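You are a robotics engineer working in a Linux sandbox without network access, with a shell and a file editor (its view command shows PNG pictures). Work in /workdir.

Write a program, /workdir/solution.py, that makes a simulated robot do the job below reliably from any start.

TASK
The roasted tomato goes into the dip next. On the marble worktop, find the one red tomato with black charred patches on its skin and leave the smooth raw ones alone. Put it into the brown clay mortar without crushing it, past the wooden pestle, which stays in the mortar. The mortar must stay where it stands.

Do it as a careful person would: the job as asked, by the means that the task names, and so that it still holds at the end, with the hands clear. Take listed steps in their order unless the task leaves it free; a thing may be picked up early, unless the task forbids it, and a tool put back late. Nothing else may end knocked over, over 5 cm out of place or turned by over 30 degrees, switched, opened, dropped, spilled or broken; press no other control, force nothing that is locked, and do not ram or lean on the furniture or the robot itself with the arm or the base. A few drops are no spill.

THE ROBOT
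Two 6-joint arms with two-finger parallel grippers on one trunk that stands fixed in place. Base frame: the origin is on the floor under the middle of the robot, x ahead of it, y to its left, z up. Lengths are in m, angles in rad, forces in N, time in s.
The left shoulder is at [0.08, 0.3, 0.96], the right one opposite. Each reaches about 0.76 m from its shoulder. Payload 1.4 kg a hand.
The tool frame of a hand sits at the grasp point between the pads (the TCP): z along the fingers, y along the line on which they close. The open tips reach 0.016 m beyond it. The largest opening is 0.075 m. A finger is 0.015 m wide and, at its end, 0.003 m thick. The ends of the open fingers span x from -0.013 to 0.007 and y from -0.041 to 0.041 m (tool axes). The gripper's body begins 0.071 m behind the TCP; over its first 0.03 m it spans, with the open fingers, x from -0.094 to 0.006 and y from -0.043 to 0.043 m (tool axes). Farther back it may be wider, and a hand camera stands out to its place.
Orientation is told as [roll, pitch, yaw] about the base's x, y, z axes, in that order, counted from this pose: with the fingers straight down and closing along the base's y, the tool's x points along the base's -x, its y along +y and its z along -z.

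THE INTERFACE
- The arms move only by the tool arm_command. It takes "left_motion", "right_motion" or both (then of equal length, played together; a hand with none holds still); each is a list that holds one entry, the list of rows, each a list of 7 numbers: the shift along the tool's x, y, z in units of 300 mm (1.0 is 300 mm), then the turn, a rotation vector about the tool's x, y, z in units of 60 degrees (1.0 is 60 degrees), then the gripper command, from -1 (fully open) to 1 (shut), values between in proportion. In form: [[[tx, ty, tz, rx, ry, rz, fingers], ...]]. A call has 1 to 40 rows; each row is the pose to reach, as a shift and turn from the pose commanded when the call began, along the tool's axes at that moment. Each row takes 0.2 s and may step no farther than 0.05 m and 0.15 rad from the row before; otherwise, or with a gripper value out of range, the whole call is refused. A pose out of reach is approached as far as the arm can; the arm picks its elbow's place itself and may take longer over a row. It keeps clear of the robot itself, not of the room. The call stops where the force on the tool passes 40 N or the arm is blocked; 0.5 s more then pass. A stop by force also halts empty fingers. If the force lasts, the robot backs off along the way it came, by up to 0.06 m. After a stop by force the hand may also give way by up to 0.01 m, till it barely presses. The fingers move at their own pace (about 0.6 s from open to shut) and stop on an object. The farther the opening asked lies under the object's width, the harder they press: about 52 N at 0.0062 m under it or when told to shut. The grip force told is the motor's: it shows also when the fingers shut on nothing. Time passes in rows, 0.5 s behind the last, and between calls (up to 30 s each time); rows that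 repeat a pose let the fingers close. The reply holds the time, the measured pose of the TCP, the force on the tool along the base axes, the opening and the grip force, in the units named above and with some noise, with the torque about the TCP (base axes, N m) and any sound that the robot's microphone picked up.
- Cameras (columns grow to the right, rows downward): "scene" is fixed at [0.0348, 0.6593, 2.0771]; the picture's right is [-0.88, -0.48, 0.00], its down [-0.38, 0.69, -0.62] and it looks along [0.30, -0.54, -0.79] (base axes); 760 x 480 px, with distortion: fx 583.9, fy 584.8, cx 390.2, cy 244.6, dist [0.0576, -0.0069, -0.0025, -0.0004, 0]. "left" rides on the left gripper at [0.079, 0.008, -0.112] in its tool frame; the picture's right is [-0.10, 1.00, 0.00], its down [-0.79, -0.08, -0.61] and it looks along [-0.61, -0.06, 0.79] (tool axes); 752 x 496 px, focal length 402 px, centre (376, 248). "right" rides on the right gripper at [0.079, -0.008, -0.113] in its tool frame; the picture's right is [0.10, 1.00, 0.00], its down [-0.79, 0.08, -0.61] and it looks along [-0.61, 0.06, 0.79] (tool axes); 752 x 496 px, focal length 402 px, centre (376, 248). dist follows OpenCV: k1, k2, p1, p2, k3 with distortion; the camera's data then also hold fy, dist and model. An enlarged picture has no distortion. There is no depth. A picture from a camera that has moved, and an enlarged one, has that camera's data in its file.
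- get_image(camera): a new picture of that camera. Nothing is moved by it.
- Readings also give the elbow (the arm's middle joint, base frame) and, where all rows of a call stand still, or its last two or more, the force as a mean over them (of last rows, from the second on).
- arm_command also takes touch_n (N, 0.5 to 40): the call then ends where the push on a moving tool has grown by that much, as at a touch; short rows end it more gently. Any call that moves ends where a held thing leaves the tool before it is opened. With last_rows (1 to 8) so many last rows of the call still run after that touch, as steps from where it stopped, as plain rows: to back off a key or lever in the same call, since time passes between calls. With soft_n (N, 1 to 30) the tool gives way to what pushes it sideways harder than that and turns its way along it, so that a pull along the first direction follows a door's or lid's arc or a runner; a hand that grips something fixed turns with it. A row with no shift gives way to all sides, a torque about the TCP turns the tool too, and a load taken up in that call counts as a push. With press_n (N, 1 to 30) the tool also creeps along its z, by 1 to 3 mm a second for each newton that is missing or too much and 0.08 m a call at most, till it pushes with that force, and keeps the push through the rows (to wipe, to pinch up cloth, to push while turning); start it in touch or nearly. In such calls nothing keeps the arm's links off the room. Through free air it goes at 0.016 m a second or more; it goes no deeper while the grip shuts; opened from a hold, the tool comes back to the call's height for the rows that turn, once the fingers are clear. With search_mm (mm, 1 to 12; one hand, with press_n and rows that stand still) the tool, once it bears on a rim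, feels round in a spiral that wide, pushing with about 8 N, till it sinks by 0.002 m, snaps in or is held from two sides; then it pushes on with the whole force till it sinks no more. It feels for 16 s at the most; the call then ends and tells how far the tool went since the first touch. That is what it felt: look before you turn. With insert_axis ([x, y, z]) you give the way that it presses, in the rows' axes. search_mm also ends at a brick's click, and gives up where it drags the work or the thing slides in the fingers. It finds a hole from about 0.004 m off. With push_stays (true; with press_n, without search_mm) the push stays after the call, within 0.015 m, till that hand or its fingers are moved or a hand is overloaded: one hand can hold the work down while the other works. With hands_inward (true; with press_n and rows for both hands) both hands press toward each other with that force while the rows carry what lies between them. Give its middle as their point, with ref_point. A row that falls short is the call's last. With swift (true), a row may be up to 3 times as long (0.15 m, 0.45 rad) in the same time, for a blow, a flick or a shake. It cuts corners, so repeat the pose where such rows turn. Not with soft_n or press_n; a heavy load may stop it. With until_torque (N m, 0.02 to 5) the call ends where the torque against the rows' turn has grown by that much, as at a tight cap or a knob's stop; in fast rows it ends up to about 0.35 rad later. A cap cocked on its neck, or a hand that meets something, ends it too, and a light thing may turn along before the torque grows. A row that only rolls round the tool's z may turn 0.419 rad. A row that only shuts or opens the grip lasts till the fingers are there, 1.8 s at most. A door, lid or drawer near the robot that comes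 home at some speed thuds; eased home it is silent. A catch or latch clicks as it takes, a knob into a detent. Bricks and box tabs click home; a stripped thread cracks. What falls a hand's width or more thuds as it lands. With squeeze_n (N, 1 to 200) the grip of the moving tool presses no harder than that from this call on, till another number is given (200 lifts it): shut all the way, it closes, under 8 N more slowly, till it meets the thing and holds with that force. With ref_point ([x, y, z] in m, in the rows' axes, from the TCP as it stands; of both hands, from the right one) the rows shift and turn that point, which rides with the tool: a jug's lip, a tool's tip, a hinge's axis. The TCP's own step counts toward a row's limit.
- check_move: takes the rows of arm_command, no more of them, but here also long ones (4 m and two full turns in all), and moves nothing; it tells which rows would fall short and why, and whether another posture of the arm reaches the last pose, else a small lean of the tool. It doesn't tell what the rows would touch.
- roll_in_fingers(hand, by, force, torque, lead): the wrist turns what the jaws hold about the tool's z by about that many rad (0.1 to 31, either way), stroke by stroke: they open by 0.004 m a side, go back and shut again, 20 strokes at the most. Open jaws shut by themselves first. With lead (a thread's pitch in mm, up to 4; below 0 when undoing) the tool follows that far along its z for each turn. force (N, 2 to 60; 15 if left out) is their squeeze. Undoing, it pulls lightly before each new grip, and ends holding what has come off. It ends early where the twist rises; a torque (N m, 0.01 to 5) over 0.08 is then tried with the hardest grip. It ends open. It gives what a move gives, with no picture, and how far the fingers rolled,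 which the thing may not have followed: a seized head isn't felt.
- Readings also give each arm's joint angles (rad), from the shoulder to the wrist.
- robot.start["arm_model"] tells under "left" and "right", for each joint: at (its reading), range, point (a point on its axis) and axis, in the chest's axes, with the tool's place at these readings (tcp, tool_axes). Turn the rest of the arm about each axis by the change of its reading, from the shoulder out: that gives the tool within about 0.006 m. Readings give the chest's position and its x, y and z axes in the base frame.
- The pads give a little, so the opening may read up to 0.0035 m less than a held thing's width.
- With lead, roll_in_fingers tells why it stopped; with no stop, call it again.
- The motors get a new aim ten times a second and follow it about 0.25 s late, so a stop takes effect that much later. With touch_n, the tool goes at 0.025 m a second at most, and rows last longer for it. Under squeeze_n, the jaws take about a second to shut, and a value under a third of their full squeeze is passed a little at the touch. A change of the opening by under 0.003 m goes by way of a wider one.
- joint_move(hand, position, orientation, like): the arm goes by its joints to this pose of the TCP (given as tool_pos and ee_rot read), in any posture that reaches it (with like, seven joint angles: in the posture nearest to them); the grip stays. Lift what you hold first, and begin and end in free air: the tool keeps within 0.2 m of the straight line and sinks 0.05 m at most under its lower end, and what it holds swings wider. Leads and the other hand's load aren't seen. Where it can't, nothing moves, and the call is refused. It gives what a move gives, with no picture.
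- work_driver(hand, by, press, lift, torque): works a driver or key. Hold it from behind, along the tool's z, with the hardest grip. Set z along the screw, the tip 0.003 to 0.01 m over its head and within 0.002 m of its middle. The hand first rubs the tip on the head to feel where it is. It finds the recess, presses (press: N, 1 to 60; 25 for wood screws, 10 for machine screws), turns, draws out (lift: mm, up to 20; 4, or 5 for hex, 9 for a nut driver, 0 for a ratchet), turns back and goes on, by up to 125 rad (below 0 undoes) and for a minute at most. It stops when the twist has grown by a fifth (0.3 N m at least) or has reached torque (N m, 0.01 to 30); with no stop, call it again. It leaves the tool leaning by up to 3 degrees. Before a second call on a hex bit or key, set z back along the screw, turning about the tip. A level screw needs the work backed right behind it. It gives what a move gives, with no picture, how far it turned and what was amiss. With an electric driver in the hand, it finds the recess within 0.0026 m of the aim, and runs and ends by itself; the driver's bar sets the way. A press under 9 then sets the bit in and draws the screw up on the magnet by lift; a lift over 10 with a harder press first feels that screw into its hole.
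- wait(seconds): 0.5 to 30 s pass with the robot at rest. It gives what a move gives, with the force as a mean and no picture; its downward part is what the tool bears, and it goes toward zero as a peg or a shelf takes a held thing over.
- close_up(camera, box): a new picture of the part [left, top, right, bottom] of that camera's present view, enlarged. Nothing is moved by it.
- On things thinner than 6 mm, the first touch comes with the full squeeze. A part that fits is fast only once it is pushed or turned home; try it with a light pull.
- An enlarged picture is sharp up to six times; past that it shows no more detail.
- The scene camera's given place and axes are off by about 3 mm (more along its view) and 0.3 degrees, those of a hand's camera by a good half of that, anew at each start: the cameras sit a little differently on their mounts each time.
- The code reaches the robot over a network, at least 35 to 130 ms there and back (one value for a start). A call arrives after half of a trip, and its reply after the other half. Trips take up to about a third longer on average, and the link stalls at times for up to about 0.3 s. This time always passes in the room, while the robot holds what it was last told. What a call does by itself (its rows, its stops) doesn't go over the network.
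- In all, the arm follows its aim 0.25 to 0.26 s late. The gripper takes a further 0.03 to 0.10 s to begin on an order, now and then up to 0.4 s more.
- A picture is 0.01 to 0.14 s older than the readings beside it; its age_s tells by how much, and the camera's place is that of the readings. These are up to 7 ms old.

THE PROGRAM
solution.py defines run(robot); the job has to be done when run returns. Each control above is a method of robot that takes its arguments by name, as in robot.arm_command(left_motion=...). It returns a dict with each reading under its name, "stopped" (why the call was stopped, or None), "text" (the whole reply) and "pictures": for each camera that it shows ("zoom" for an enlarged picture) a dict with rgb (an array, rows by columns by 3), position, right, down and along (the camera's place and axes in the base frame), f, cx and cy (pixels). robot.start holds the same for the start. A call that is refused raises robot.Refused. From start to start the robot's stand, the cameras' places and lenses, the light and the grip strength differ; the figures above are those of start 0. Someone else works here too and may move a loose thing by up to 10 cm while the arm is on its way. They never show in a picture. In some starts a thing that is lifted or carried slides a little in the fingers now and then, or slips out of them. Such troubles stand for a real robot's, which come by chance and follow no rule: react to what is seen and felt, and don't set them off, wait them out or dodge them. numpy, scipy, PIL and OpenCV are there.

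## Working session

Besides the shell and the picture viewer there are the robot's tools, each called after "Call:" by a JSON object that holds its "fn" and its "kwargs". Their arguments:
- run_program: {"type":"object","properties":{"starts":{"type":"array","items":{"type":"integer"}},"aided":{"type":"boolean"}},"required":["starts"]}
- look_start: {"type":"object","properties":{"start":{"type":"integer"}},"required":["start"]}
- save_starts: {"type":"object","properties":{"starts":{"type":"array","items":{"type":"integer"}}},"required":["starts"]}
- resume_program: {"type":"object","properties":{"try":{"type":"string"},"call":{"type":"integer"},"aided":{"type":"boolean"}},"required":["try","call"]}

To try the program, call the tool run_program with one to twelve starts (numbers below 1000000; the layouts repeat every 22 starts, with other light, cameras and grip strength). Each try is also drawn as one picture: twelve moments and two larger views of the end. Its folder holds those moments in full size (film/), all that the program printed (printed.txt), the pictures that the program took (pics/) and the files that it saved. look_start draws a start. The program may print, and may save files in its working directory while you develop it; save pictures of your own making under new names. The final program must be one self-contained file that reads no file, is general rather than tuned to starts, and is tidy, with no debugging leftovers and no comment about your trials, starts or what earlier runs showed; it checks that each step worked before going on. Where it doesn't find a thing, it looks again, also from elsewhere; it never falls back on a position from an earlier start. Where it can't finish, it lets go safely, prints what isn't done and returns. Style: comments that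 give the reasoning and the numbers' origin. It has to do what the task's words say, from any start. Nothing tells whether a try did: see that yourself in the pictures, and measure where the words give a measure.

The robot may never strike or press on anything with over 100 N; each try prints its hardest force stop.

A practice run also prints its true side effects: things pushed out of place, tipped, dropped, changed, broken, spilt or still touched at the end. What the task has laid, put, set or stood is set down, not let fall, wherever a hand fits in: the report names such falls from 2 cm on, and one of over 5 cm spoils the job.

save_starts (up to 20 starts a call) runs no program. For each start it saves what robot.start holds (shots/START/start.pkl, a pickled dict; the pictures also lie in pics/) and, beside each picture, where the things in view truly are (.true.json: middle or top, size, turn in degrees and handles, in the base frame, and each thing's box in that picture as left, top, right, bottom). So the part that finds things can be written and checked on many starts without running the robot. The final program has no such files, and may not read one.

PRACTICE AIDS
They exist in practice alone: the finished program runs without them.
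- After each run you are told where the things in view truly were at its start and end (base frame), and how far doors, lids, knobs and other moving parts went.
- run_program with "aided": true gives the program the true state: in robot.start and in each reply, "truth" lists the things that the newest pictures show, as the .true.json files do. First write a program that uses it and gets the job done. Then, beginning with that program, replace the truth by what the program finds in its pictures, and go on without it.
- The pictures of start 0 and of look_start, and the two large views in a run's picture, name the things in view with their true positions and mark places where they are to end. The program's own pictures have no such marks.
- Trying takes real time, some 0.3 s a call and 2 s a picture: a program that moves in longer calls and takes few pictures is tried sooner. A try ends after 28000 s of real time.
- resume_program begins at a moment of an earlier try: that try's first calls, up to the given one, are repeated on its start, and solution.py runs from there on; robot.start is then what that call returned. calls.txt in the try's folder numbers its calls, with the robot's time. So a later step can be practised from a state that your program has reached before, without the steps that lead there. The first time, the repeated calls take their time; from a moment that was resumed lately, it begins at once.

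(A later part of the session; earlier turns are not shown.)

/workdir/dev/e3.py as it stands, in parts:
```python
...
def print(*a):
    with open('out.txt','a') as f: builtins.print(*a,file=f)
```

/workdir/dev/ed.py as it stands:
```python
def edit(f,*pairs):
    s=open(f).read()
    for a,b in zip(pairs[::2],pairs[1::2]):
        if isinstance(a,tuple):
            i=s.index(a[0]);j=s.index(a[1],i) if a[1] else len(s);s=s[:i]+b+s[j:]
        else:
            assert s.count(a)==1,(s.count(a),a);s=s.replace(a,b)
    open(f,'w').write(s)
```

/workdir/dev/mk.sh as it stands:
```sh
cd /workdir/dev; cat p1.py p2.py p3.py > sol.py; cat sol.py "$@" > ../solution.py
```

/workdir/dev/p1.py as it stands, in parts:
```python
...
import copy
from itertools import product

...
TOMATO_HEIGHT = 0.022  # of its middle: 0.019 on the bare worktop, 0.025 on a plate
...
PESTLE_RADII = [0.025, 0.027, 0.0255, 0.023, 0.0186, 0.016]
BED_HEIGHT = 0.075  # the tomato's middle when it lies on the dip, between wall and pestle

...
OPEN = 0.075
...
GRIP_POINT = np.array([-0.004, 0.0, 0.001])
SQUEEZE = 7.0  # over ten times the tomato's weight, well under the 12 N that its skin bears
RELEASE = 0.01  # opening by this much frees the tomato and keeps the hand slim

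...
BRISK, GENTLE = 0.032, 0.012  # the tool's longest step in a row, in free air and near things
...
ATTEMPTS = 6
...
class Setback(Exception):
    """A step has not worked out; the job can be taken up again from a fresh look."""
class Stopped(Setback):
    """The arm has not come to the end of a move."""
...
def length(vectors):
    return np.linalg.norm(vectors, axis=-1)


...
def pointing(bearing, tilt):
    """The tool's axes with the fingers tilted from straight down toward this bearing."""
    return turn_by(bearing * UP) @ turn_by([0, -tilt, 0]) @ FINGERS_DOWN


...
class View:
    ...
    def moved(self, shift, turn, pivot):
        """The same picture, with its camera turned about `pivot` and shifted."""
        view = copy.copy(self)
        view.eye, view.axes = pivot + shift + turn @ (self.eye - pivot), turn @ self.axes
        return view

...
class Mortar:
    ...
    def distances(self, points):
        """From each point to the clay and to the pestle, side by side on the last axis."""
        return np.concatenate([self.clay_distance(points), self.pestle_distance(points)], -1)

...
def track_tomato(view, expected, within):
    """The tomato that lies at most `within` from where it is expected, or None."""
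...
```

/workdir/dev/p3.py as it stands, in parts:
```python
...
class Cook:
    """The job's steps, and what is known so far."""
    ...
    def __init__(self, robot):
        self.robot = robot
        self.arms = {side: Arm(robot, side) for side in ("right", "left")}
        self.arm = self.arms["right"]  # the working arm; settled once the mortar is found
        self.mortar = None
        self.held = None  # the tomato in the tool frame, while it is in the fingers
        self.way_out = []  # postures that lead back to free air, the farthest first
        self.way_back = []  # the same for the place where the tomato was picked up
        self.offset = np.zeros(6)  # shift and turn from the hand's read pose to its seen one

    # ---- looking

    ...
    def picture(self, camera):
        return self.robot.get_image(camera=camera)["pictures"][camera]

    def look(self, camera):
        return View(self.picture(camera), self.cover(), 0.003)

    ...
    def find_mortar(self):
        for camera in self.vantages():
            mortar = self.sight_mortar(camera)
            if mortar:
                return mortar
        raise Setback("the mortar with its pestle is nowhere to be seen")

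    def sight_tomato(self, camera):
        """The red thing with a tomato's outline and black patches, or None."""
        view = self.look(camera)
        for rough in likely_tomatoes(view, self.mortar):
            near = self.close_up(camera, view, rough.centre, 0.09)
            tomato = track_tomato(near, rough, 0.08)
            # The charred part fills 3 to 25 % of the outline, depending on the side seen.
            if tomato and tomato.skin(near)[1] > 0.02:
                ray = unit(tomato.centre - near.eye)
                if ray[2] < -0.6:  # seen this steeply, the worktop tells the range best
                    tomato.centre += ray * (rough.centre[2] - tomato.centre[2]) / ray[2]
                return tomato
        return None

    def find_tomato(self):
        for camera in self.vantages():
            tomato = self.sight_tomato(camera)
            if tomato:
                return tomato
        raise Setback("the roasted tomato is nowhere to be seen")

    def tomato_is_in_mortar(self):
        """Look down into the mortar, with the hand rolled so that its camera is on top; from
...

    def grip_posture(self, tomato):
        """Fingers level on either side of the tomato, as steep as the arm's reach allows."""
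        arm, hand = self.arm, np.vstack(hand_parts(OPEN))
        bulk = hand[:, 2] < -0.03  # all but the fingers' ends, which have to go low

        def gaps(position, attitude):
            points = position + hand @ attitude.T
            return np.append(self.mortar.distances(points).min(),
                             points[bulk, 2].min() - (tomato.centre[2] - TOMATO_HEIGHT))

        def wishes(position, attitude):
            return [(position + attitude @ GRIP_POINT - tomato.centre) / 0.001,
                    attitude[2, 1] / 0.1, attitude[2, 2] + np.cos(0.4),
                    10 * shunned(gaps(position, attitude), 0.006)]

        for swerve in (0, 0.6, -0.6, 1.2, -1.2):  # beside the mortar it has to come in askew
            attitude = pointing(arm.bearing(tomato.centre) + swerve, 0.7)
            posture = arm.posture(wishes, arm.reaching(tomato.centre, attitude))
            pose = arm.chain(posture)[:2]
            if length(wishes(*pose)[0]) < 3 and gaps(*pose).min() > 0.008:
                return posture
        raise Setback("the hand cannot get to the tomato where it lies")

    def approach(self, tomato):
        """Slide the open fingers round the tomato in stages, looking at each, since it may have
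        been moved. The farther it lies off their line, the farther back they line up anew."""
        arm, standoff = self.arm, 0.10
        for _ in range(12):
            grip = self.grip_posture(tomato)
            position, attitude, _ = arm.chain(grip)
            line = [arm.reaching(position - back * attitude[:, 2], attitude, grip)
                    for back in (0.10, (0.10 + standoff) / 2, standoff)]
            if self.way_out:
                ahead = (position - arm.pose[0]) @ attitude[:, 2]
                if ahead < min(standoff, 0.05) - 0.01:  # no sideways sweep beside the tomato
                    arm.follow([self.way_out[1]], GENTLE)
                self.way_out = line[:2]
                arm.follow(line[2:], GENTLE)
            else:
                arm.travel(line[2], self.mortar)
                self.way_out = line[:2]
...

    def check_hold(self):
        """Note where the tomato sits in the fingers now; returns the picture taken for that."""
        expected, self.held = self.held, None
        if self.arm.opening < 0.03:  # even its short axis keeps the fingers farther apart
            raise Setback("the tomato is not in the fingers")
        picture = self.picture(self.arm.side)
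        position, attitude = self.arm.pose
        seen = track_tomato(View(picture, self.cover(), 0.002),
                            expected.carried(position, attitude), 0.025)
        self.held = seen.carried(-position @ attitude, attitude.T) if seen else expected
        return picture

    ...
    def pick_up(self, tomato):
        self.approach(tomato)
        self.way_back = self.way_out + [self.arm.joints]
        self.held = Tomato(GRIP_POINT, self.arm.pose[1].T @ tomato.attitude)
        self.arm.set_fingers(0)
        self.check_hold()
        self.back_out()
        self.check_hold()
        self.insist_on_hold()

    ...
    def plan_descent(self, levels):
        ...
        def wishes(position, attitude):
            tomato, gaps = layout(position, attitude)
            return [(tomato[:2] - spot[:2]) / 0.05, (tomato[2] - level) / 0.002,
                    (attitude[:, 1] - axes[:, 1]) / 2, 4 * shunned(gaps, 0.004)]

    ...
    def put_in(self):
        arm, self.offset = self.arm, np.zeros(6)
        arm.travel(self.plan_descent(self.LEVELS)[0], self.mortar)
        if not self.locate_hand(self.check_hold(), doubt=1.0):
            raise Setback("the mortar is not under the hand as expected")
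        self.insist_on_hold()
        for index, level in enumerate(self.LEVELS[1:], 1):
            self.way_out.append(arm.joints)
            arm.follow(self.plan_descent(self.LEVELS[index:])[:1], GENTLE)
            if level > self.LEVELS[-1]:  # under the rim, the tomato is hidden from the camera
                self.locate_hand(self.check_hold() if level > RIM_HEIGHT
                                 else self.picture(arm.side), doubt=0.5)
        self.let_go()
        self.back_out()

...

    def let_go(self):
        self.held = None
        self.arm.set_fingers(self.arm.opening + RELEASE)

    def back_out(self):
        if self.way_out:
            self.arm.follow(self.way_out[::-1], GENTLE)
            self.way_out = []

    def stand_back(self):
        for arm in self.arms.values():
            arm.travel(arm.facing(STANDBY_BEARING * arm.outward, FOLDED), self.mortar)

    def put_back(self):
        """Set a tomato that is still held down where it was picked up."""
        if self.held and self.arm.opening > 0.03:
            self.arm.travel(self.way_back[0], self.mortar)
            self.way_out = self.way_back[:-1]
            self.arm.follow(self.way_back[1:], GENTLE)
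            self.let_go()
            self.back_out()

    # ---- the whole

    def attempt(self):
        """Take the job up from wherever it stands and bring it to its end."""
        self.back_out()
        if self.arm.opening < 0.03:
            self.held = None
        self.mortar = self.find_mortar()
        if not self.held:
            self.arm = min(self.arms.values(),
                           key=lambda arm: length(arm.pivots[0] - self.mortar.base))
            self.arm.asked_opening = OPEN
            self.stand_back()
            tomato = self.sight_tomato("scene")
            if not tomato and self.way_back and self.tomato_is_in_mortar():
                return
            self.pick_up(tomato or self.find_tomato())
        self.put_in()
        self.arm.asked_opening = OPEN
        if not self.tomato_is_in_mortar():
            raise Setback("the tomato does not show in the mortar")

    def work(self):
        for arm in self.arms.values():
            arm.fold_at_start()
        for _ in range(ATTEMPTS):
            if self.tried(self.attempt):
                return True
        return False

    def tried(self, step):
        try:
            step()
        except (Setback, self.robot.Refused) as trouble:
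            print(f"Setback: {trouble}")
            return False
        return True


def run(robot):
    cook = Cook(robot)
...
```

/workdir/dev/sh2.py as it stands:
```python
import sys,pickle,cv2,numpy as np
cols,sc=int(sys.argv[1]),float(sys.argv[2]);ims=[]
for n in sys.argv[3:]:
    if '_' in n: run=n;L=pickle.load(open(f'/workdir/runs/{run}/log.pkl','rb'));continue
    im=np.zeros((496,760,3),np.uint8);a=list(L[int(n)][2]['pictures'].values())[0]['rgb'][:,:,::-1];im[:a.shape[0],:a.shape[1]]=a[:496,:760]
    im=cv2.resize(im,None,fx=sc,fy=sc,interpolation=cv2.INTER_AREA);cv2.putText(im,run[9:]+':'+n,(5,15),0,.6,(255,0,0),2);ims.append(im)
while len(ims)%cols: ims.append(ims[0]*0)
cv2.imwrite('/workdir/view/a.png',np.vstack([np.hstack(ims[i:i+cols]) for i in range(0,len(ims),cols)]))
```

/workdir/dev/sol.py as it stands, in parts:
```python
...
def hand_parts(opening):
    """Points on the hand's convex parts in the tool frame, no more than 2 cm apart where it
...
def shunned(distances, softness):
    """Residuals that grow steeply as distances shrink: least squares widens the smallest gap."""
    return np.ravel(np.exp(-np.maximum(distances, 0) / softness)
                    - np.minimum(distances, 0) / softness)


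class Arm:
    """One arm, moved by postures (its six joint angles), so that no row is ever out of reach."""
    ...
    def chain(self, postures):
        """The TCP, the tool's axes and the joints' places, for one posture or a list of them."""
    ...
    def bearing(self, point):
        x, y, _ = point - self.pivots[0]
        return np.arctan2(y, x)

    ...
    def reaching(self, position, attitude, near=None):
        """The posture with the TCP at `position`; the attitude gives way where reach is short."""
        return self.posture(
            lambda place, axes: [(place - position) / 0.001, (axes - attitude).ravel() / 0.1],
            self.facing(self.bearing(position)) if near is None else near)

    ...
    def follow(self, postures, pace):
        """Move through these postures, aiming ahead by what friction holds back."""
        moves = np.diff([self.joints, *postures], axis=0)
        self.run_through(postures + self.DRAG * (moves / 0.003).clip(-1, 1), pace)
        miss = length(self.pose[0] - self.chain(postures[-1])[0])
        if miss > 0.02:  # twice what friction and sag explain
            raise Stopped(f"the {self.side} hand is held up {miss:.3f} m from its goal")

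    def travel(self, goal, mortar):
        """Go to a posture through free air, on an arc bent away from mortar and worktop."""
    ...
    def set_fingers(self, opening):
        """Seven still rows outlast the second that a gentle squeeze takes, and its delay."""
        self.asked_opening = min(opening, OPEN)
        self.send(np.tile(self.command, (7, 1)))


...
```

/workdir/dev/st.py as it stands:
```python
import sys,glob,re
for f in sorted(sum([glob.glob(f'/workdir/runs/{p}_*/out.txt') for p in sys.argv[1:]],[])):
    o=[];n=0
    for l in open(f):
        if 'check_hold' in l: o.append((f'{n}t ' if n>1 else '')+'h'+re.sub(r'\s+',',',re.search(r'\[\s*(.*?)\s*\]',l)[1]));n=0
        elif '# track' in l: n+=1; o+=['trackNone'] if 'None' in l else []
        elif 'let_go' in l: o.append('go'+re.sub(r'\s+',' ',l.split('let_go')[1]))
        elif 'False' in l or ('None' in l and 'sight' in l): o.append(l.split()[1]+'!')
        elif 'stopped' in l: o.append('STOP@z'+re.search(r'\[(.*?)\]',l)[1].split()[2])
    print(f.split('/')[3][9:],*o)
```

Call:
{"fn": "run_program", "kwargs": {"starts": [0,5,1,3,7,10,13,15,16,17]}}

```text
start 0: the program ran to its end; ended at 61 s after 37 calls; force stops 0; side effects: none; picture: runs/010_start0/film.png
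truly, at the start (base frame, m): roasted tomato middle [0.55, 0.059, 0.925], turned -90.0 degrees; clay mortar middle [0.57, -0.2, 0.981], turned -90.0 degrees; top drawer middle [0.597, -0.4, 0.779], slid to 0.0 (shut 0.0, open 0.475); side plate middle [0.55, 0.06, 0.91], turned -90.0 degrees; wooden pestle middle [0.629, -0.173, 1.058], turned -168.0 degrees; kitchen scale tare button middle [0.684, 0.36, 0.919], slid to -0.0 (shut 0.0, open 0.002); second drawer middle [0.597, -0.4, 0.635], slid to 0.0 (shut 0.0, open 0.475); left cupboard door middle [0.399, 0.199, 0.51], turned to 0.0 degrees (shut 0.0, open 108.0)
truly, at the end (base frame, m): roasted tomato middle [0.546, -0.227, 0.967], turned -72.0 degrees; clay mortar middle [0.57, -0.2, 0.981], turned -90.0 degrees; wooden pestle middle [0.629, -0.173, 1.058], turned -167.0 degrees; kitchen scale tare button middle [0.684, 0.36, 0.919], slid to -0.0 (shut 0.0, open 0.002); top drawer middle [0.597, -0.4, 0.779], slid to 0.0 (shut 0.0, open 0.475)
truly, parts that move: top drawer slides from 0 (shut) to 475 (open) mm: 0 at the start, 0 to 0 on the way, 0 at the end; kitchen scale tare button slides from 0 (shut) to 2 (open) mm: -0 at the start, -0 to -0 on the way, -0 at the end; second drawer slides from 0 (shut) to 475 (open) mm: 0 at the start, 0 to 0 on the way, 0 at the end; left cupboard door turns from 0 (shut) to 108 (open) degrees: 0 at the start, 0 to 0 on the way, 0 at the end
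The roasted tomato lies in the mortar.

start 5: the program ran to its end; ended at 89 s after 67 calls; force stops 0; side effects: none; picture: runs/010_start5/film.png
truly, at the start (base frame, m): roasted tomato middle [0.5, 0.059, 0.925], turned -90.0 degrees; clay mortar middle [0.52, -0.2, 0.981], turned -90.0 degrees; side plate middle [0.5, 0.06, 0.91], turned -90.0 degrees; kitchen scale tare button middle [0.634, 0.36, 0.919], slid to -0.0 (shut 0.0, open 0.002); roasted shallot piece middle [0.498, -0.168, 0.944], turned 56.0 degrees; top drawer middle [0.547, -0.4, 0.779], slid to 0.0 (shut 0.0, open 0.475); tongs middle [0.736, 0.285, 0.915], turned 2.0 degrees; kitchen scale middle [0.72, 0.415, 0.909], turned -90.0 degrees; wooden pestle middle [0.579, -0.173, 1.058], turned -168.0 degrees; spoon middle [0.69, 0.175, 0.909], turned -2.0 degrees
truly, at the end (base frame, m): roasted tomato middle [0.492, -0.223, 0.97], turned -95.0 degrees; clay mortar middle [0.52, -0.2, 0.981], turned -90.0 degrees; roasted shallot piece middle [0.498, -0.168, 0.944], turned 56.0 degrees; wooden pestle middle [0.579, -0.173, 1.058], turned -168.0 degrees; kitchen scale tare button middle [0.634, 0.36, 0.919], slid to -0.0 (shut 0.0, open 0.002); top drawer middle [0.547, -0.4, 0.779], slid to 0.0 (shut 0.0, open 0.475); side plate middle [0.5, 0.06, 0.91], turned -90.0 degrees
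truly, parts that move: kitchen scale tare button slides from 0 (shut) to 2 (open) mm: -0 at the start, -0 to -0 on the way, -0 at the end; top drawer slides from 0 (shut) to 475 (open) mm: 0 at the start, 0 to 0 on the way, 0 at the end; second drawer slides from 0 (shut) to 475 (open) mm: 0 at the start, 0 to 0 on the way, 0 at the end
Setback: the fingers would not line up with the tomato
The roasted tomato lies in the mortar.

start 1: the program ran to its end; ended at 53 s after 33 calls; force stops 0; side effects: none; picture: runs/010_start1/film.png
truly, at the start (base frame, m): roasted tomato middle [0.5, 0.009, 0.925], turned -90.0 degrees; clay mortar middle [0.52, -0.25, 0.981], turned -90.0 degrees; roasted shallot piece middle [0.473, -0.232, 0.953], turned -108.0 degrees; spring onion slice middle [0.486, -0.236, 0.948], turned -168.0 degrees; roasted garlic clove middle [0.494, -0.24, 0.939], turned -131.0 degrees; kitchen scale tare button middle [0.634, 0.31, 0.919], slid to -0.0 (shut 0.0, open 0.002); roasted shallot piece middle [0.485, -0.217, 0.951], turned 48.0 degrees; spring onion slice middle [0.528, -0.272, 0.938], turned -105.0 degrees; roasted shallot piece middle [0.498, -0.218, 0.944], turned 56.0 degrees; roasted shallot piece middle [0.546, -0.276, 0.935], turned -5.0 degrees; side plate middle [0.5, 0.01, 0.91], turned -90.0 degrees; top drawer middle [0.547, -0.45, 0.779], slid to 0.0 (shut 0.0, open 0.475); wooden pestle middle [0.579, -0.223, 1.058], turned -168.0 degrees; kitchen scale middle [0.72, 0.365, 0.909], turned -90.0 degrees; tongs middle [0.736, 0.235, 0.915], turned 2.0 degrees
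truly, at the end (base frame, m): roasted tomato middle [0.493, -0.274, 0.97], turned -93.0 degrees; clay mortar middle [0.52, -0.25, 0.981], turned -90.0 degrees; roasted shallot piece middle [0.473, -0.232, 0.953], turned -104.0 degrees; roasted shallot piece middle [0.485, -0.217, 0.951], turned 48.0 degrees; spring onion slice middle [0.528, -0.271, 0.938], turned -105.0 degrees; roasted shallot piece middle [0.498, -0.218, 0.944], turned 56.0 degrees; roasted shallot piece middle [0.546, -0.276, 0.935], turned -5.0 degrees; wooden pestle middle [0.579, -0.223, 1.058], turned -168.0 degrees; top drawer middle [0.547, -0.45, 0.779], slid to 0.0 (shut 0.0, open 0.475); kitchen scale tare button middle [0.634, 0.31, 0.919], slid to -0.0 (shut 0.0, open 0.002)
truly, parts that move: kitchen scale tare button slides from 0 (shut) to 2 (open) mm: -0 at the start, -0 to -0 on the way, -0 at the end; top drawer slides from 0 (shut) to 475 (open) mm: 0 at the start, 0 to 0 on the way, 0 at the end; second drawer slides from 0 (shut) to 475 (open) mm: 0 at the start, 0 to 0 on the way, 0 at the end
The roasted tomato lies in the mortar.

start 3: the program ran to its end; ended at 59 s after 35 calls; force stops 0; side effects: roasted tomato was let fall 2 cm into its place; picture: runs/010_start3/film.png
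truly, at the start (base frame, m): roasted tomato middle [0.55, 0.059, 0.925], turned -90.0 degrees; clay mortar middle [0.57, -0.2, 0.981], turned -90.0 degrees; roasted shallot piece middle [0.548, -0.168, 0.944], turned 56.0 degrees; top drawer middle [0.597, -0.4, 0.779], slid to 0.0 (shut 0.0, open 0.475); side plate middle [0.55, 0.06, 0.91], turned -90.0 degrees; wooden pestle middle [0.629, -0.173, 1.058], turned -168.0 degrees; kitchen scale tare button middle [0.684, 0.36, 0.919], slid to -0.0 (shut 0.0, open 0.002); second drawer middle [0.597, -0.4, 0.635], slid to 0.0 (shut 0.0, open 0.475); left cupboard door middle [0.399, 0.199, 0.51], turned to 0.0 degrees (shut 0.0, open 108.0)
truly, at the end (base frame, m): roasted tomato middle [0.553, -0.23, 0.967], turned -90.0 degrees; clay mortar middle [0.57, -0.2, 0.981], turned -90.0 degrees; roasted shallot piece middle [0.548, -0.167, 0.944], turned 56.0 degrees; wooden pestle middle [0.629, -0.172, 1.058], turned -169.0 degrees
truly, parts that move: top drawer slides from 0 (shut) to 475 (open) mm: 0 at the start, 0 to 0 on the way, 0 at the end; kitchen scale tare button slides from 0 (shut) to 2 (open) mm: -0 at the start, -0 to -0 on the way, -0 at the end; second drawer slides from 0 (shut) to 475 (open) mm: 0 at the start, 0 to 0 on the way, 0 at the end; left cupboard door turns from 0 (shut) to 108 (open) degrees: 0 at the start, 0 to 0 on the way, 0 at the end
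The roasted tomato lies in the mortar.

start 7: the program ran to its end; ended at 55 s after 33 calls; force stops 0; side effects: none; picture: runs/010_start7/film.png
truly, at the start (base frame, m): roasted tomato middle [0.5, 0.009, 0.925], turned -90.0 degrees; clay mortar middle [0.52, -0.25, 0.981], turned -90.0 degrees; spring onion slice middle [0.501, -0.27, 0.951], turned 153.0 degrees; roasted shallot piece middle [0.505, -0.275, 0.937], turned -6.0 degrees; spring onion slice middle [0.486, -0.236, 0.948], turned -168.0 degrees; kitchen scale tare button middle [0.634, 0.31, 0.919], slid to -0.0 (shut 0.0, open 0.002); roasted shallot piece middle [0.526, -0.283, 0.931], turned -16.0 degrees; spring onion slice middle [0.531, -0.283, 0.937], turned -93.0 degrees; roasted shallot piece middle [0.485, -0.217, 0.951], turned 48.0 degrees; spring onion slice middle [0.528, -0.272, 0.938], turned -105.0 degrees; roasted shallot piece middle [0.498, -0.218, 0.944], turned 56.0 degrees; roasted shallot piece middle [0.546, -0.276, 0.935], turned -5.0 degrees; side plate middle [0.5, 0.01, 0.91], turned -90.0 degrees; top drawer middle [0.547, -0.45, 0.779], slid to 0.0 (shut 0.0, open 0.475); wooden pestle middle [0.579, -0.223, 1.058], turned -168.0 degrees; kitchen scale middle [0.72, 0.365, 0.909], turned -90.0 degrees
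truly, at the end (base frame, m): roasted tomato middle [0.491, -0.273, 0.971], turned -93.0 degrees; clay mortar middle [0.52, -0.25, 0.981], turned -90.0 degrees; spring onion slice middle [0.486, -0.236, 0.949], turned -166.0 degrees; roasted shallot piece middle [0.485, -0.217, 0.951], turned 47.0 degrees; roasted shallot piece middle [0.498, -0.218, 0.944], turned 56.0 degrees; roasted shallot piece middle [0.546, -0.276, 0.935], turned -5.0 degrees; wooden pestle middle [0.579, -0.223, 1.058], turned -167.0 degrees; top drawer middle [0.547, -0.45, 0.779], slid to 0.0 (shut 0.0, open 0.475); kitchen scale tare button middle [0.634, 0.31, 0.919], slid to -0.0 (shut 0.0, open 0.002)
truly, parts that move: kitchen scale tare button slides from 0 (shut) to 2 (open) mm: -0 at the start, -0 to -0 on the way, -0 at the end; top drawer slides from 0 (shut) to 475 (open) mm: 0 at the start, 0 to 0 on the way, 0 at the end; second drawer slides from 0 (shut) to 475 (open) mm: 0 at the start, 0 to 0 on the way, 0 at the end
The roasted tomato lies in the mortar.

start 10: the program ran to its end; ended at 54 s after 33 calls; force stops 0; side effects: none; picture: runs/010_start10/film.png
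truly, at the start (base frame, m): roasted tomato middle [0.5, 0.009, 0.925], turned -90.0 degrees; clay mortar middle [0.52, -0.25, 0.981], turned -90.0 degrees; kitchen scale tare button middle [0.634, 0.31, 0.919], slid to -0.0 (shut 0.0, open 0.002); roasted shallot piece middle [0.485, -0.217, 0.951], turned 48.0 degrees; side plate middle [0.5, 0.01, 0.91], turned -90.0 degrees; roasted shallot piece middle [0.498, -0.218, 0.944], turned 56.0 degrees; top drawer middle [0.547, -0.45, 0.779], slid to 0.0 (shut 0.0, open 0.475); wooden pestle middle [0.579, -0.223, 1.058], turned -168.0 degrees; kitchen scale middle [0.72, 0.365, 0.909], turned -90.0 degrees; tongs middle [0.736, 0.235, 0.915], turned 2.0 degrees
truly, at the end (base frame, m): roasted tomato middle [0.491, -0.272, 0.971], turned -97.0 degrees; clay mortar middle [0.52, -0.25, 0.981], turned -90.0 degrees; roasted shallot piece middle [0.485, -0.217, 0.951], turned 48.0 degrees; roasted shallot piece middle [0.498, -0.217, 0.944], turned 56.0 degrees; wooden pestle middle [0.579, -0.223, 1.058], turned -168.0 degrees; kitchen scale tare button middle [0.634, 0.31, 0.919], slid to -0.0 (shut 0.0, open 0.002); top drawer middle [0.547, -0.45, 0.779], slid to 0.0 (shut 0.0, open 0.475)
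truly, parts that move: kitchen scale tare button slides from 0 (shut) to 2 (open) mm: -0 at the start, -0 to -0 on the way, -0 at the end; top drawer slides from 0 (shut) to 475 (open) mm: 0 at the start, 0 to 0 on the way, 0 at the end; second drawer slides from 0 (shut) to 475 (open) mm: 0 at the start, 0 to 0 on the way, 0 at the end
The roasted tomato lies in the mortar.

start 13: the program ran to its end; ended at 54 s after 33 calls; force stops 0; side effects: none; picture: runs/010_start13/film.png
truly, at the start (base frame, m): roasted tomato middle [0.5, 0.059, 0.925], turned -90.0 degrees; clay mortar middle [0.52, -0.2, 0.981], turned -90.0 degrees; side plate middle [0.5, 0.06, 0.91], turned -90.0 degrees; kitchen scale tare button middle [0.634, 0.36, 0.919], slid to -0.0 (shut 0.0, open 0.002); spring onion slice middle [0.501, -0.22, 0.951], turned 153.0 degrees; top drawer middle [0.547, -0.4, 0.779], slid to 0.0 (shut 0.0, open 0.475); tongs middle [0.736, 0.285, 0.915], turned 2.0 degrees; wooden pestle middle [0.579, -0.173, 1.058], turned -168.0 degrees; kitchen scale middle [0.72, 0.415, 0.909], turned -90.0 degrees
truly, at the end (base frame, m): roasted tomato middle [0.49, -0.222, 0.97], turned -95.0 degrees; clay mortar middle [0.52, -0.2, 0.981], turned -90.0 degrees; wooden pestle middle [0.579, -0.173, 1.058], turned -167.0 degrees; kitchen scale tare button middle [0.634, 0.36, 0.919], slid to -0.0 (shut 0.0, open 0.002); top drawer middle [0.547, -0.4, 0.779], slid to 0.0 (shut 0.0, open 0.475); side plate middle [0.5, 0.06, 0.91], turned -90.0 degrees
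truly, parts that move: kitchen scale tare button slides from 0 (shut) to 2 (open) mm: -0 at the start, -0 to -0 on the way, -0 at the end; top drawer slides from 0 (shut) to 475 (open) mm: 0 at the start, 0 to 0 on the way, 0 at the end; second drawer slides from 0 (shut) to 475 (open) mm: 0 at the start, 0 to 0 on the way, 0 at the end
The roasted tomato lies in the mortar.

start 15: the program ran to its end; ended at 55 s after 33 calls; force stops 0; side effects: none; picture: runs/010_start15/film.png
truly, at the start (base frame, m): roasted tomato middle [0.5, 0.059, 0.925], turned -90.0 degrees; clay mortar middle [0.52, -0.2, 0.981], turned -90.0 degrees; side plate middle [0.5, 0.06, 0.91], turned -90.0 degrees; kitchen scale tare button middle [0.634, 0.36, 0.919], slid to -0.0 (shut 0.0, open 0.002); top drawer middle [0.547, -0.4, 0.779], slid to 0.0 (shut 0.0, open 0.475); tongs middle [0.736, 0.285, 0.915], turned 2.0 degrees; wooden pestle middle [0.579, -0.173, 1.058], turned -168.0 degrees; kitchen scale middle [0.72, 0.415, 0.909], turned -90.0 degrees
truly, at the end (base frame, m): roasted tomato middle [0.487, -0.217, 0.971], turned -101.0 degrees; clay mortar middle [0.52, -0.2, 0.981], turned -90.0 degrees; wooden pestle middle [0.579, -0.173, 1.058], turned -167.0 degrees; kitchen scale tare button middle [0.634, 0.36, 0.919], slid to -0.0 (shut 0.0, open 0.002); top drawer middle [0.547, -0.4, 0.779], slid to 0.0 (shut 0.0, open 0.475); side plate middle [0.5, 0.06, 0.91], turned -90.0 degrees
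truly, parts that move: kitchen scale tare button slides from 0 (shut) to 2 (open) mm: -0 at the start, -0 to -0 on the way, -0 at the end; top drawer slides from 0 (shut) to 475 (open) mm: 0 at the start, 0 to 0 on the way, 0 at the end; second drawer slides from 0 (shut) to 475 (open) mm: 0 at the start, 0 to 0 on the way, 0 at the end
The roasted tomato lies in the mortar.

start 16: the program ran to its end; ended at 55 s after 35 calls; force stops 0; side effects: none; picture: runs/010_start16/film.png
truly, at the start (base frame, m): roasted tomato middle [0.5, 0.059, 0.925], turned -90.0 degrees; clay mortar middle [0.52, -0.2, 0.981], turned -90.0 degrees; side plate middle [0.5, 0.06, 0.91], turned -90.0 degrees; kitchen scale tare button middle [0.634, 0.36, 0.919], slid to -0.0 (shut 0.0, open 0.002); spring onion slice middle [0.49, -0.213, 0.945], turned -137.0 degrees; spring onion slice middle [0.478, -0.198, 0.95], turned -135.0 degrees; spring onion slice middle [0.501, -0.22, 0.951], turned 153.0 degrees; roasted shallot piece middle [0.505, -0.225, 0.937], turned -6.0 degrees; roasted shallot piece middle [0.485, -0.203, 0.937], turned -31.0 degrees; roasted shallot piece middle [0.473, -0.182, 0.953], turned -108.0 degrees; spring onion slice middle [0.486, -0.186, 0.948], turned -168.0 degrees; roasted garlic clove middle [0.494, -0.19, 0.939], turned -131.0 degrees; spring onion slice middle [0.528, -0.222, 0.938], turned -105.0 degrees; roasted shallot piece middle [0.485, -0.167, 0.951], turned 48.0 degrees; roasted shallot piece middle [0.546, -0.226, 0.935], turned -5.0 degrees; top drawer middle [0.547, -0.4, 0.779], slid to 0.0 (shut 0.0, open 0.475)
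truly, at the end (base frame, m): roasted tomato middle [0.491, -0.223, 0.971], turned -92.0 degrees; clay mortar middle [0.52, -0.2, 0.981], turned -90.0 degrees; roasted shallot piece middle [0.473, -0.182, 0.953], turned -106.0 degrees; roasted shallot piece middle [0.485, -0.167, 0.951], turned 48.0 degrees; spring onion slice middle [0.528, -0.221, 0.938], turned -105.0 degrees; roasted shallot piece middle [0.498, -0.168, 0.944], turned 56.0 degrees; roasted shallot piece middle [0.546, -0.226, 0.935], turned -5.0 degrees; wooden pestle middle [0.579, -0.173, 1.058], turned -167.0 degrees; kitchen scale tare button middle [0.634, 0.36, 0.919], slid to -0.0 (shut 0.0, open 0.002)
truly, parts that move: kitchen scale tare button slides from 0 (shut) to 2 (open) mm: -0 at the start, -0 to -0 on the way, -0 at the end; top drawer slides from 0 (shut) to 475 (open) mm: 0 at the start, 0 to 0 on the way, 0 at the end
The roasted tomato lies in the mortar.

start 17: the program ran to its end; ended at 53 s after 33 calls; force stops 0; side effects: none; picture: runs/010_start17/film.png
truly, at the start (base frame, m): roasted tomato middle [0.5, 0.059, 0.925], turned -90.0 degrees; clay mortar middle [0.52, -0.2, 0.981], turned -90.0 degrees; side plate middle [0.5, 0.06, 0.91], turned -90.0 degrees; kitchen scale tare button middle [0.634, 0.36, 0.919], slid to -0.0 (shut 0.0, open 0.002); top drawer middle [0.547, -0.4, 0.779], slid to 0.0 (shut 0.0, open 0.475); tongs middle [0.736, 0.285, 0.915], turned 2.0 degrees; wooden pestle middle [0.579, -0.173, 1.058], turned -168.0 degrees; kitchen scale middle [0.72, 0.415, 0.909], turned -90.0 degrees
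truly, at the end (base frame, m): roasted tomato middle [0.491, -0.223, 0.971], turned -98.0 degrees; clay mortar middle [0.52, -0.2, 0.981], turned -90.0 degrees; wooden pestle middle [0.579, -0.173, 1.058], turned -168.0 degrees; kitchen scale tare button middle [0.634, 0.36, 0.919], slid to -0.0 (shut 0.0, open 0.002); top drawer middle [0.547, -0.4, 0.779], slid to 0.0 (shut 0.0, open 0.475)
truly, parts that move: kitchen scale tare button slides from 0 (shut) to 2 (open) mm: -0 at the start, -0 to -0 on the way, -0 at the end; top drawer slides from 0 (shut) to 475 (open) mm: 0 at the start, 0 to 0 on the way, 0 at the end; second drawer slides from 0 (shut) to 475 (open) mm: 0 at the start, 0 to 0 on the way, 0 at the end
The roasted tomato lies in the mortar.
```

```bash
cd /workdir/dev; python3 st.py 010
```

```text
0 7t h-2.2,0.3,3.9 h-1.9,-0.3,3.7 h-2.,0.3,3.8 h-2.3,1.1,4.8 go [-21.5 -20.6 83.4] [ 7. 12.7 11.8 1.9] 
1 6t h-3.3,-0.8,2.9 h-3.1,-1.1,2.9 h-2.9,-0.9,3.5 h-3.5,-0.9,4.3 locate_hand! go [-26.3 -22.2 78. ] [4.7 7.7 5.6 1.5] 
10 6t h-3.7,-2.9,2.4 h-4.,-2.8,2.1 h-4.3,-3.,2.3 h-3.,-2.4,3.9 go [-25.4 -21.5 79.9] [6.6 7.2 7.3 0.1] 
13 6t h-3.2,1.6,2.9 h-3.4,0.8,3. h-3.6,0.2,3.7 h-3.9,1.1,4.2 go [-25.5 -17.4 78. ] [7.2 5.6 9. 0.1] 
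15 6t h-4.4,-1.2,1.1 h-4.3,-1.7,0.6 h-5.2,-1.3,1.2 h-5.4,-1.1,2. go [-27.7 -17.7 79.4] [4.1 7.2 7.6 0.1] 
16 7t h-3.,-2.2,3.1 h-3.,-2.4,3. h-2.8,-2.,2.8 h-3.2,-1.4,3.3 go [-25.7 -19.8 83.4] [6.9 9.8 9.3 0.5] 
17 6t h-3.2,-0.6,2.4 h-2.7,-1.8,2.2 h-3.6,-0.9,2.5 h-3.5,-1.,3. go [-27.6 -18.7 79. ] [ 5.9 5.8 6.9 -0.6] 
3 6t h-1.4,0.8,3.8 h-1.3,0.6,4.2 h-1.8,0.8,4.6 h-1.8,0.8,4.5 go [-15.1 -23.7 84.1] [ 5.7 6.9 13.6 -2. ] 
5 21t h-2.5,1.2,4.6 h-2.5,0.4,5.2 h-2.7,1.7,5.3 h-3.3,1.7,5.9 go [-27.3 -19.9 79.2] [5. 8.8 6.6 1.5] 
7 6t h-2.7,-0.3,2.6 h-3.,-1.2,3. h-3.4,0.1,3.2 h-4.2,0.4,4.3 locate_hand! go [-25.2 -17.9 78.5] [6.3 6.1 9.1 0.4] 
```

```bash
cd /workdir/runs; grep -v -E "get_image|close_up|plan_desc" 010_start5/out.txt | sed -n '6,34p' | cut -c1-110; grep -v -E "get_image|close_up" 010_start3/out.txt | tail -n 18 | cut -c1-190 | head -14; cd ../dev; python3 sh2.py 3 0.6 010_start5 15 21 29
```

```text
7 arm_command right 29 t 11.0 [ 449.7   13.3 1009.6] [  0. -29.  39.] F [-5. -4. -2.] 0.075 
   # track (array([474.9,  64.9, 921.8]), [0.75, 0.14])
9 arm_command right 7 t 13.4 [450.2  42.8 967.1] [  0. -29.  41.] F [-3. -2. -1.] 0.075 
   # track (array([473. ,  68. , 923.3]), [0.79, 0.12])
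11 arm_command right 6 t 15.5 [467.1  60.5 935.4] [  0. -30.  41.] F [-10.  -9.  -4.] 0.075 
   # track (array([472.3,  69.8, 923.2]), [0.84, 0.11])
13 arm_command right 2 t 16.9 [469.8  65.5 926.2] [  0. -29.  42.] F [-11.  -9.  -2.] 0.075 
   # track (array([472.1,  69.8, 923.2]), [0.84, 0.1])
15 arm_command right 1 t 18.1 [469.8  66.7 926.3] [ -0. -30.  42.] F [4. 2. 2.] 0.075 
   # track (array([471.8,  70. , 923.6]), [0.84, 0.1])
17 arm_command right 1 t 19.2 [469.8  66.7 926.2] [ -0. -30.  42.] F [-1. -1.  2.] 0.075 
   # track (array([471.8,  70. , 923.3]), [0.84, 0.1])
19 arm_command right 1 t 20.4 [469.8  66.7 926.2] [ -0. -30.  42.] F [-1. -1.  3.] 0.075 
   # track (array([471.8,  70. , 923.3]), [0.85, 0.1])
21 arm_command right 1 t 21.6 [469.8  66.7 926.3] [ -0. -30.  42.] F [5. 3. 5.] 0.075 
   # track (array([471.9,  70.1, 923.3]), [0.84, 0.1])
23 arm_command right 1 t 22.8 [469.9  66.8 926.1] [ -0. -30.  42.] F [-1. -1.  2.] 0.075 
   # track (array([471.9,  70. , 923.2]), [0.83, 0.1])
25 arm_command right 1 t 23.9 [469.9  66.8 926.1] [ -0. -30.  42.] F [-1. -2.  2.] 0.075 
   # track (array([471.8,  70. , 923.3]), [0.84, 0.1])
27 arm_command right 1 t 25.1 [469.7  67.  926.1] [ -0. -30.  42.] F [-1. -2.  2.] 0.075 
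   # track (array([471.8,  70. , 923.3]), [0.84, 0.1])
29 arm_command right 1 t 26.3 [469.8  66.9 926.1] [ -0. -30.  42.] F [-2. -1.  1.] 0.075 
   # track (array([471.9,  70.3, 923.3]), [0.84, 0.1])
31 arm_command right 14 t 29.9 [ 433.8   34.  1004.5] [ -0. -29.  42.] F [-0. -0. -2.] 0.075 
   # sight_mortar (array([ 508.9, -210.4,  900. ]), 24, array([-3. ,  6.3,  0. ])) 0.8s
34 arm_command right 29 t 37.3 [ 287.4 -410.1 1085.2] [  1. -71. -27.] F [-0. -1.  4.] 0.075 
   # track (array([458.3,  51.4, 926.4]), [0.7, 0.18])
   # sight_tomato [460.9  54.6 922. ] 0.2s
23 arm_command right 9 t 36.0 [ 563.1 -230.1 1053.8] [-14. -28.  41.] F [ 0. -0.  0.] 0.0496 
   # track (array([ 566.1, -227.9, 1050.6]), [0.94, 0.03])
   # check_hold [-1.8  0.8  4.5] 0.1s
   # locate_hand (np.True_, array([-11. ,   0.6,   9.1]), array([ 3.3, -3.1,  0.2]), 23, array([-3.6,  6.5,  0. ])) 0.2s
   # plan_descent ('now', array([ -9.9, -29. , 160. ]), array([27.4, 38.6, 33.6, 30.5]), 'next', array([ -8.5, -26.4, 125. ]), array([16.8, 18.8, 27.3, 11.8])) 0.1s
25 arm_command right 5 t 38.1 [ 563.  -227.4 1020.6] [-14. -22.  41.] F [0. 0. 1.] 0.0496 
   # locate_hand (np.True_, array([-9.5,  1.5,  6.2]), array([ 4.2, -3.6,  0.2]), 24, array([-3.6,  6.5,  0. ])) 0.2s
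   # plan_descent ('now', array([ -8.8, -25.5, 123.5]), array([16.1, 18.4, 27.5, 10.7]), 'next', array([ -7.1, -29. , 105.1]), array([ 9.2, 11. , 18.8,  5. ])) 0.1s
27 arm_command right 4 t 39.9 [ 563.9 -230.   998.2] [-17. -17.  45.] F [5. 1. 3.] 0.0496 
   # locate_hand (np.True_, array([-9.2,  1.6,  3.8]), array([ 4.3, -3.4,  0.3]), 24, array([-3.6,  6.6,  0. ])) 0.2s
   # plan_descent ('now', array([ -7.8, -28.2,  98.5]), array([ 9.9,  8.7, 17.2,  2.5]), 'next', array([-15. , -24.3,  82.6]), array([ 5.7,  6.3, 12.6, -2.1])) 0.1s
29 arm_command right 4 t 41.7 [ 556.6 -225.5  983.9] [-12. -16.  39.] F [-4. -0. -0.] 0.0498 
   # let_go [-15.1 -23.7  84.1] [ 5.7  6.9 13.6 -2. ]
30 arm_command right 7 t 43.8 [ 556.3 -225.2  982.7] [-12. -16.  39.] F [-2. -1. -1.] 0.0598 Traceback (most recent call last):
  File "/workdir/dev/sh2.py", line 5, in <module>
    im=np.zeros((496,760,3),np.uint8);a=list(L[int(n)][2]['pictures'].values())[0]['rgb'][:,:,::-1];im[:a.shape[0],:a.shape[1]]=a[:496,:760]
                                        ~~~~~~~~~~~~~~~~~~~~~~~~~~~~~~~~~~~~~~~^^^
IndexError: list index out of range
```

View /workdir/view/a.png

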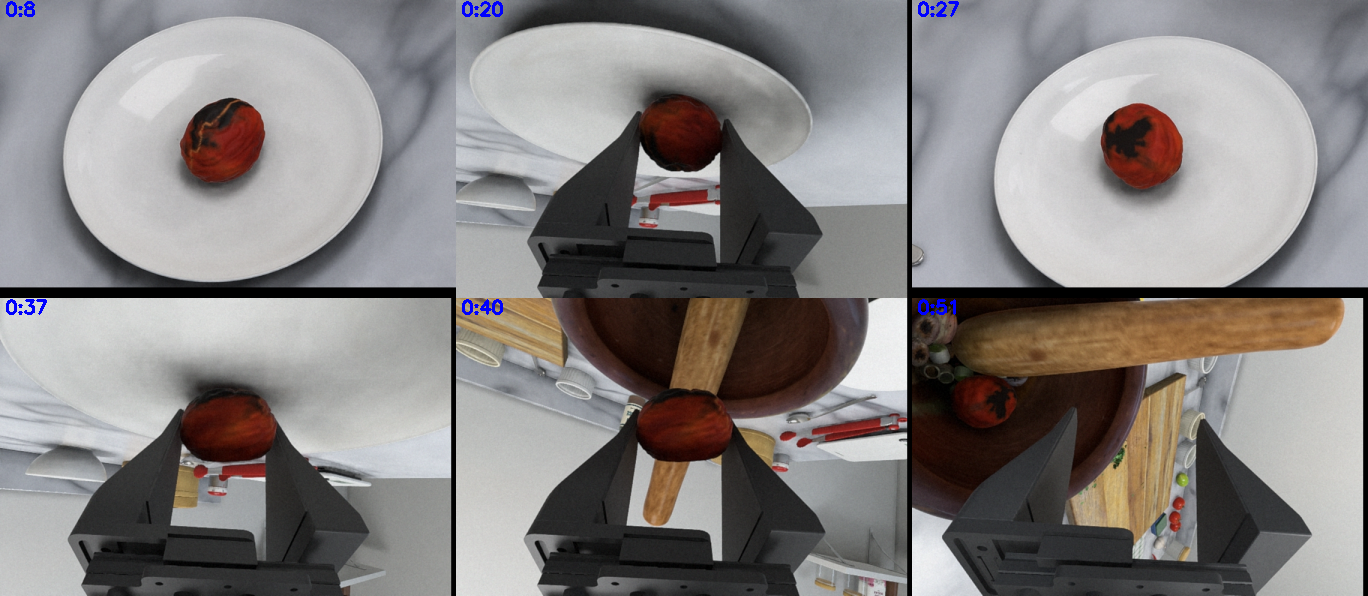

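```bash
cd /workdir/dev; python3 - <<'EOF'
from ed import edit
edit('p1.py',"BED_HEIGHT = 0.075","BED_HEIGHT = 0.071")
edit('p3.py',
"        self.offset = np.zeros(6)  # shift and turn from the hand's read pose to its seen one\n",
"""        self.offset = np.zeros(6)  # shift and turn from the hand's read pose to its seen one
        self.swerves = deque([0, -0.7, 0.7, -1.3, 1.3])  # ways to come at the tomato, best first
""",
("    def grip_posture(self","    def check_hold"),'''    def grip_posture(self, tomato):
        """Fingers level on either side of the tomato, as steep as the arm's reach allows. They
        come straight from the shoulder, or swerved where that is blocked."""
        arm, hand = self.arm, np.vstack(hand_parts(OPEN))
        bulk = hand[:, 2] < -0.03  # all but the fingers' ends, which have to go low

        def gaps(position, attitude):
            points = position + hand @ attitude.T
            return np.append(self.mortar.distances(points).min(),
                             points[bulk, 2].min() - (tomato.centre[2] - TOMATO_HEIGHT))

        def wishes(position, attitude):
            return [(position + attitude @ GRIP_POINT - tomato.centre) / 0.001,
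                    attitude[2, 1] / 0.05, (attitude - wanted).ravel() / 2,
                    10 * shunned(gaps(position, attitude), 0.006)]

        for swerve in self.swerves:
            wanted = pointing(arm.bearing(tomato.centre) + swerve, 0.45)
            posture = arm.posture(wishes, arm.reaching(tomato.centre, wanted))
            pose = arm.chain(posture)[:2]
            if length(wishes(*pose)[0]) < 3 and gaps(*pose).min() > 0.008:
                return posture
        raise Setback("the hand cannot get to the tomato where it lies")

    def approach(self, tomato):
        """Slide the open fingers round the tomato in stages, looking at each, since it may have
        been moved. The farther it lies off their line, the farther back they line up anew."""
        arm, standoff = self.arm, 0.10
        # Sideways the open fingers leave 9 mm, and they centre the tomato as they shut.
        tolerance = np.array([0.002, 0.004, 0.002])
        for _ in range(9):
            grip = self.grip_posture(tomato)
            position, attitude, _ = arm.chain(grip)
            far, near, goal = (arm.reaching(position - back * attitude[:, 2], attitude, grip)
                               for back in (0.10, 0.055, standoff))
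            if standoff > 0.05 and length(position - arm.pose[0]) < 0.045:
                self.back_out()  # no sideways sweep with the tomato between the fingers
            if not self.way_out:
                arm.travel(far, self.mortar)
            self.way_out = [far, near]
            if length(arm.chain(goal)[0] - arm.pose[0]) > 0.1 * standoff:
                arm.follow([goal], GENTLE)

            tomato = track_tomato(self.look(arm.side), tomato, 0.13)
            if not tomato:
                raise Setback("the tomato is no longer before the hand")
            position, attitude = arm.pose
            miss = (tomato.centre - position) @ attitude - GRIP_POINT
            if standoff == 0:  # friction, or a fingertip on the plate, may keep the last bit back
                tolerance += 0.001
            if (np.abs(miss) < tolerance).all():
                return tomato
            aside = length(miss[:2])
            standoff = (0.10 if aside > 0.05 else 0.055 if aside > 0.01 or miss[2] > 0.075
                        else 0.012 if miss[2] > 0.03 else 0)
        self.swerves.rotate(-1)
        raise Setback("the fingers would not line up with the tomato")

''',
"        self.approach(tomato)\n","        tomato = self.approach(tomato)\n",
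"[(tomato[:2] - spot[:2]) / 0.05, (tomato[2] - level) / 0.002,","[(tomato[:2] - spot[:2]) / 0.015, (tomato[2] - level) / 0.002,",
"(attitude[:, 1] - axes[:, 1]) / 2, 4","attitude[:, 1] - axes[:, 1], 4",
'''                                 else self.picture(arm.side), doubt=0.5)
''','''                                 else self.picture(arm.side), doubt=0.5)
''',
("    def let_go(self","    def stand_back"),'''    def let_go(self):
        opening = self.arm.opening
        self.arm.set_fingers(opening + RELEASE)
        if self.arm.opening < opening + RELEASE / 2:
            self.arm.set_fingers(0)
            raise Setback("there was no room to open the fingers")
        self.held = None

    def back_out(self):
        """Leave the way the hand came in, by those of its postures that still lie above."""
        height = self.arm.pose[0][2]
        way = [posture for posture in self.way_out if self.arm.chain(posture)[0][2] > height]
        if way:
            self.arm.follow(way[::-1], GENTLE)
        self.way_out = []

''',
("    # ---- the whole",None),'''    # ---- the whole

    def attempt(self):
        """Take the job up from wherever it stands and bring it to its end."""
        self.back_out()
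        if self.arm.opening < LEAST_HOLD:
            self.held = None
        if not self.held:
            self.arm.asked_opening = OPEN
            self.stand_back()
        self.mortar = self.find_mortar()
        if not self.held:
            self.arm = min(self.arms.values(),
                           key=lambda arm: length(arm.pivots[0] - self.mortar.base))
            tomato = self.sight_tomato("scene")
            if not tomato and self.way_back and self.tomato_is_in_mortar():
                return
            self.pick_up(tomato or self.find_tomato())
        self.put_in()
        self.arm.asked_opening = OPEN
        if not self.tomato_is_in_mortar():
            raise Setback("the tomato does not show in the mortar")

    def check_mortar(self):
        """The mortar still stands where it stood, with the pestle in it."""
        shift = length(self.find_mortar().base - self.mortar.base)
        if shift > 0.03:  # more than two cameras disagree by
            raise Setback(f"the mortar stands {shift:.2f} m from where it stood")

    def succeeds(self, step):
        try:
            step()
        except (Setback, self.robot.Refused) as trouble:
            print(f"Setback: {trouble}")
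            return False
        return True


def run(robot):
    cook = Cook(robot)
    for arm in cook.arms.values():
        cook.succeeds(arm.fold_at_start)
    inside = any(cook.succeeds(cook.attempt) for _ in range(ATTEMPTS))
    for step in (cook.back_out, cook.put_back, cook.stand_back):
        cook.succeeds(step)
    if not inside:
        print("Not done: the roasted tomato has not been seen lying in the mortar.")
    elif cook.succeeds(cook.check_mortar):
        print("Done: the roasted tomato lies in the mortar, which stands where it stood.")
    else:
        print("The roasted tomato lies in the mortar; not confirmed: the mortar is as it was.")
    cook.succeeds(cook.stand_back)
''',
"if self.arm.opening < 0.03:  # even its short axis keeps the fingers farther apart","if self.arm.opening < LEAST_HOLD:",
"self.arm.opening > 0.03","self.arm.opening > LEAST_HOLD",
"[1] > 0.02:","[1] > 0.025:")
edit('p1.py',"from itertools","from collections import deque\nfrom itertools",
"RELEASE = 0.01 ","LEAST_HOLD = 0.03  # even across its short axis the tomato keeps the fingers farther apart\nRELEASE = 0.01 ")
EOF
sh mk.sh dbg.py; python3 t7.py | tail -n +4
cat > inj.py <<'EOF'

# ---- development: let the tomato go once during the carry
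import random as _rnd
_send=Arm.send;_state={'armed':False,'done':False}
_pi=Cook.put_in
def _put(s):
    _state['armed']=not _state['done'];_pi(s)
Cook.put_in=_put
def _s(s,postures):
    if _state['armed']:
        _state.update(armed=False,done=True)
        n=max(1,int(len(postures)*_rnd.SystemRandom().uniform(.2,.55)));_send(s,postures[:n]);s.asked_opening=.075;_send(s,postures[n-1:n+1]);s.asked_opening=0;_send(s,np.tile(s.command,(7,1)))
        raise Stopped('injected at %s'%(s.pose[0]*1e3))
    _send(s,postures)
Arm.send=_s
EOF
sh mk.sh dbg.py inj.py
```

```text
grip [ 0.632  1.038  0.58   0.882  1.571 -0.   ] [0.547 0.057 0.923] [  0. -37.  36.] 0.04554295539855957
0.27418017387390137
[ 0.172  0.592  0.58   1.264  1.521 -0.163] [-21. -13. 220.] [ -5. -40.  22.] [63.9 69.8 65.4 61.4]
[ 0.183  0.693  0.58   1.325  1.553 -0.16 ] [-21. -13. 165.] [ -5. -31.  21.] [35.4 42.9 39.9 32.8]
[ 0.19   0.773  0.58   1.354  1.573 -0.155] [-21. -13. 125.] [ -4. -25.  21.] [15.8 24.7 30.  12.4]
[ 0.192  0.813  0.58   1.365  1.579 -0.168] [-22. -13. 105.] [ -4. -22.  21.] [10.4 18.6 23.1  3.5]
[ 0.186  0.865  0.581  1.389  1.552 -0.222] [-25. -15.  79.] [ -3. -17.  24.] [ 5.8  7.4 11.  -4. ]
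grip [0.684 1.008 0.58  1.062 1.571 0.   ] [0.497 0.056 0.924] [ -0. -28.  39.] 0.06910419464111328
0.29342150688171387
[ 0.17   0.509  0.642  1.432  1.438 -0.217] [-26. -12. 220.] [ -0. -33.  24.] [63.2 77.8 62.7 64.8]
[ 0.187  0.592  0.705  1.454  1.483 -0.221] [-26. -12. 165.] [ -0. -23.  24.] [36.  51.5 36.1 36.1]
[ 0.197  0.659  0.746  1.456  1.511 -0.219] [-26. -12. 125.] [ -0. -16.  24.] [18.8 28.7 26.4 15.7]
[ 0.199  0.672  0.806  1.422  1.515 -0.221] [-26. -12. 105.] [  0. -14.  24.] [13.  14.5 19.7  6.8]
[ 0.196  0.579  1.066  1.22   1.508 -0.22 ] [-27. -12.  79.] [ -0. -16.  24.] [ 6.3  5.9 10.4 -3.4]
grip [0.612 0.853 0.854 0.989 1.571 0.   ] [0.497 0.007 0.924] [ -0. -26.  35.] 0.06984686851501465
0.3200397491455078
[ 0.042  0.482  0.682  1.437  1.375 -0.327] [-26. -12. 220.] [ -0. -33.  24.] [63.2 77.7 62.7 64.8]
[ 0.068  0.563  0.748  1.456  1.443 -0.33 ] [-26. -12. 165.] [ -0. -23.  24.] [36.1 51.4 36.1 36.1]
[ 0.084  0.632  0.791  1.456  1.486 -0.327] [-26. -12. 125.] [ -0. -16.  24.] [19.1 27.8 26.4 15.7]
[ 0.086  0.63   0.875  1.402  1.49  -0.329] [-26. -12. 105.] [ -0. -14.  24.] [13.  14.5 19.7  6.8]
[ 0.081  0.547  1.116  1.21   1.479 -0.328] [-27. -12.  79.] [ -0. -16.  24.] [ 6.3  6.  10.4 -3.4]
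grip [ 0.625  1.105  0.58   0.58   1.569 -0.001] [0.597 0.088 0.923] [ -0. -50.  36.] 0.05346202850341797
the hand cannot get to the tomato where it lies
the hand cannot get to the tomato where it lies
```

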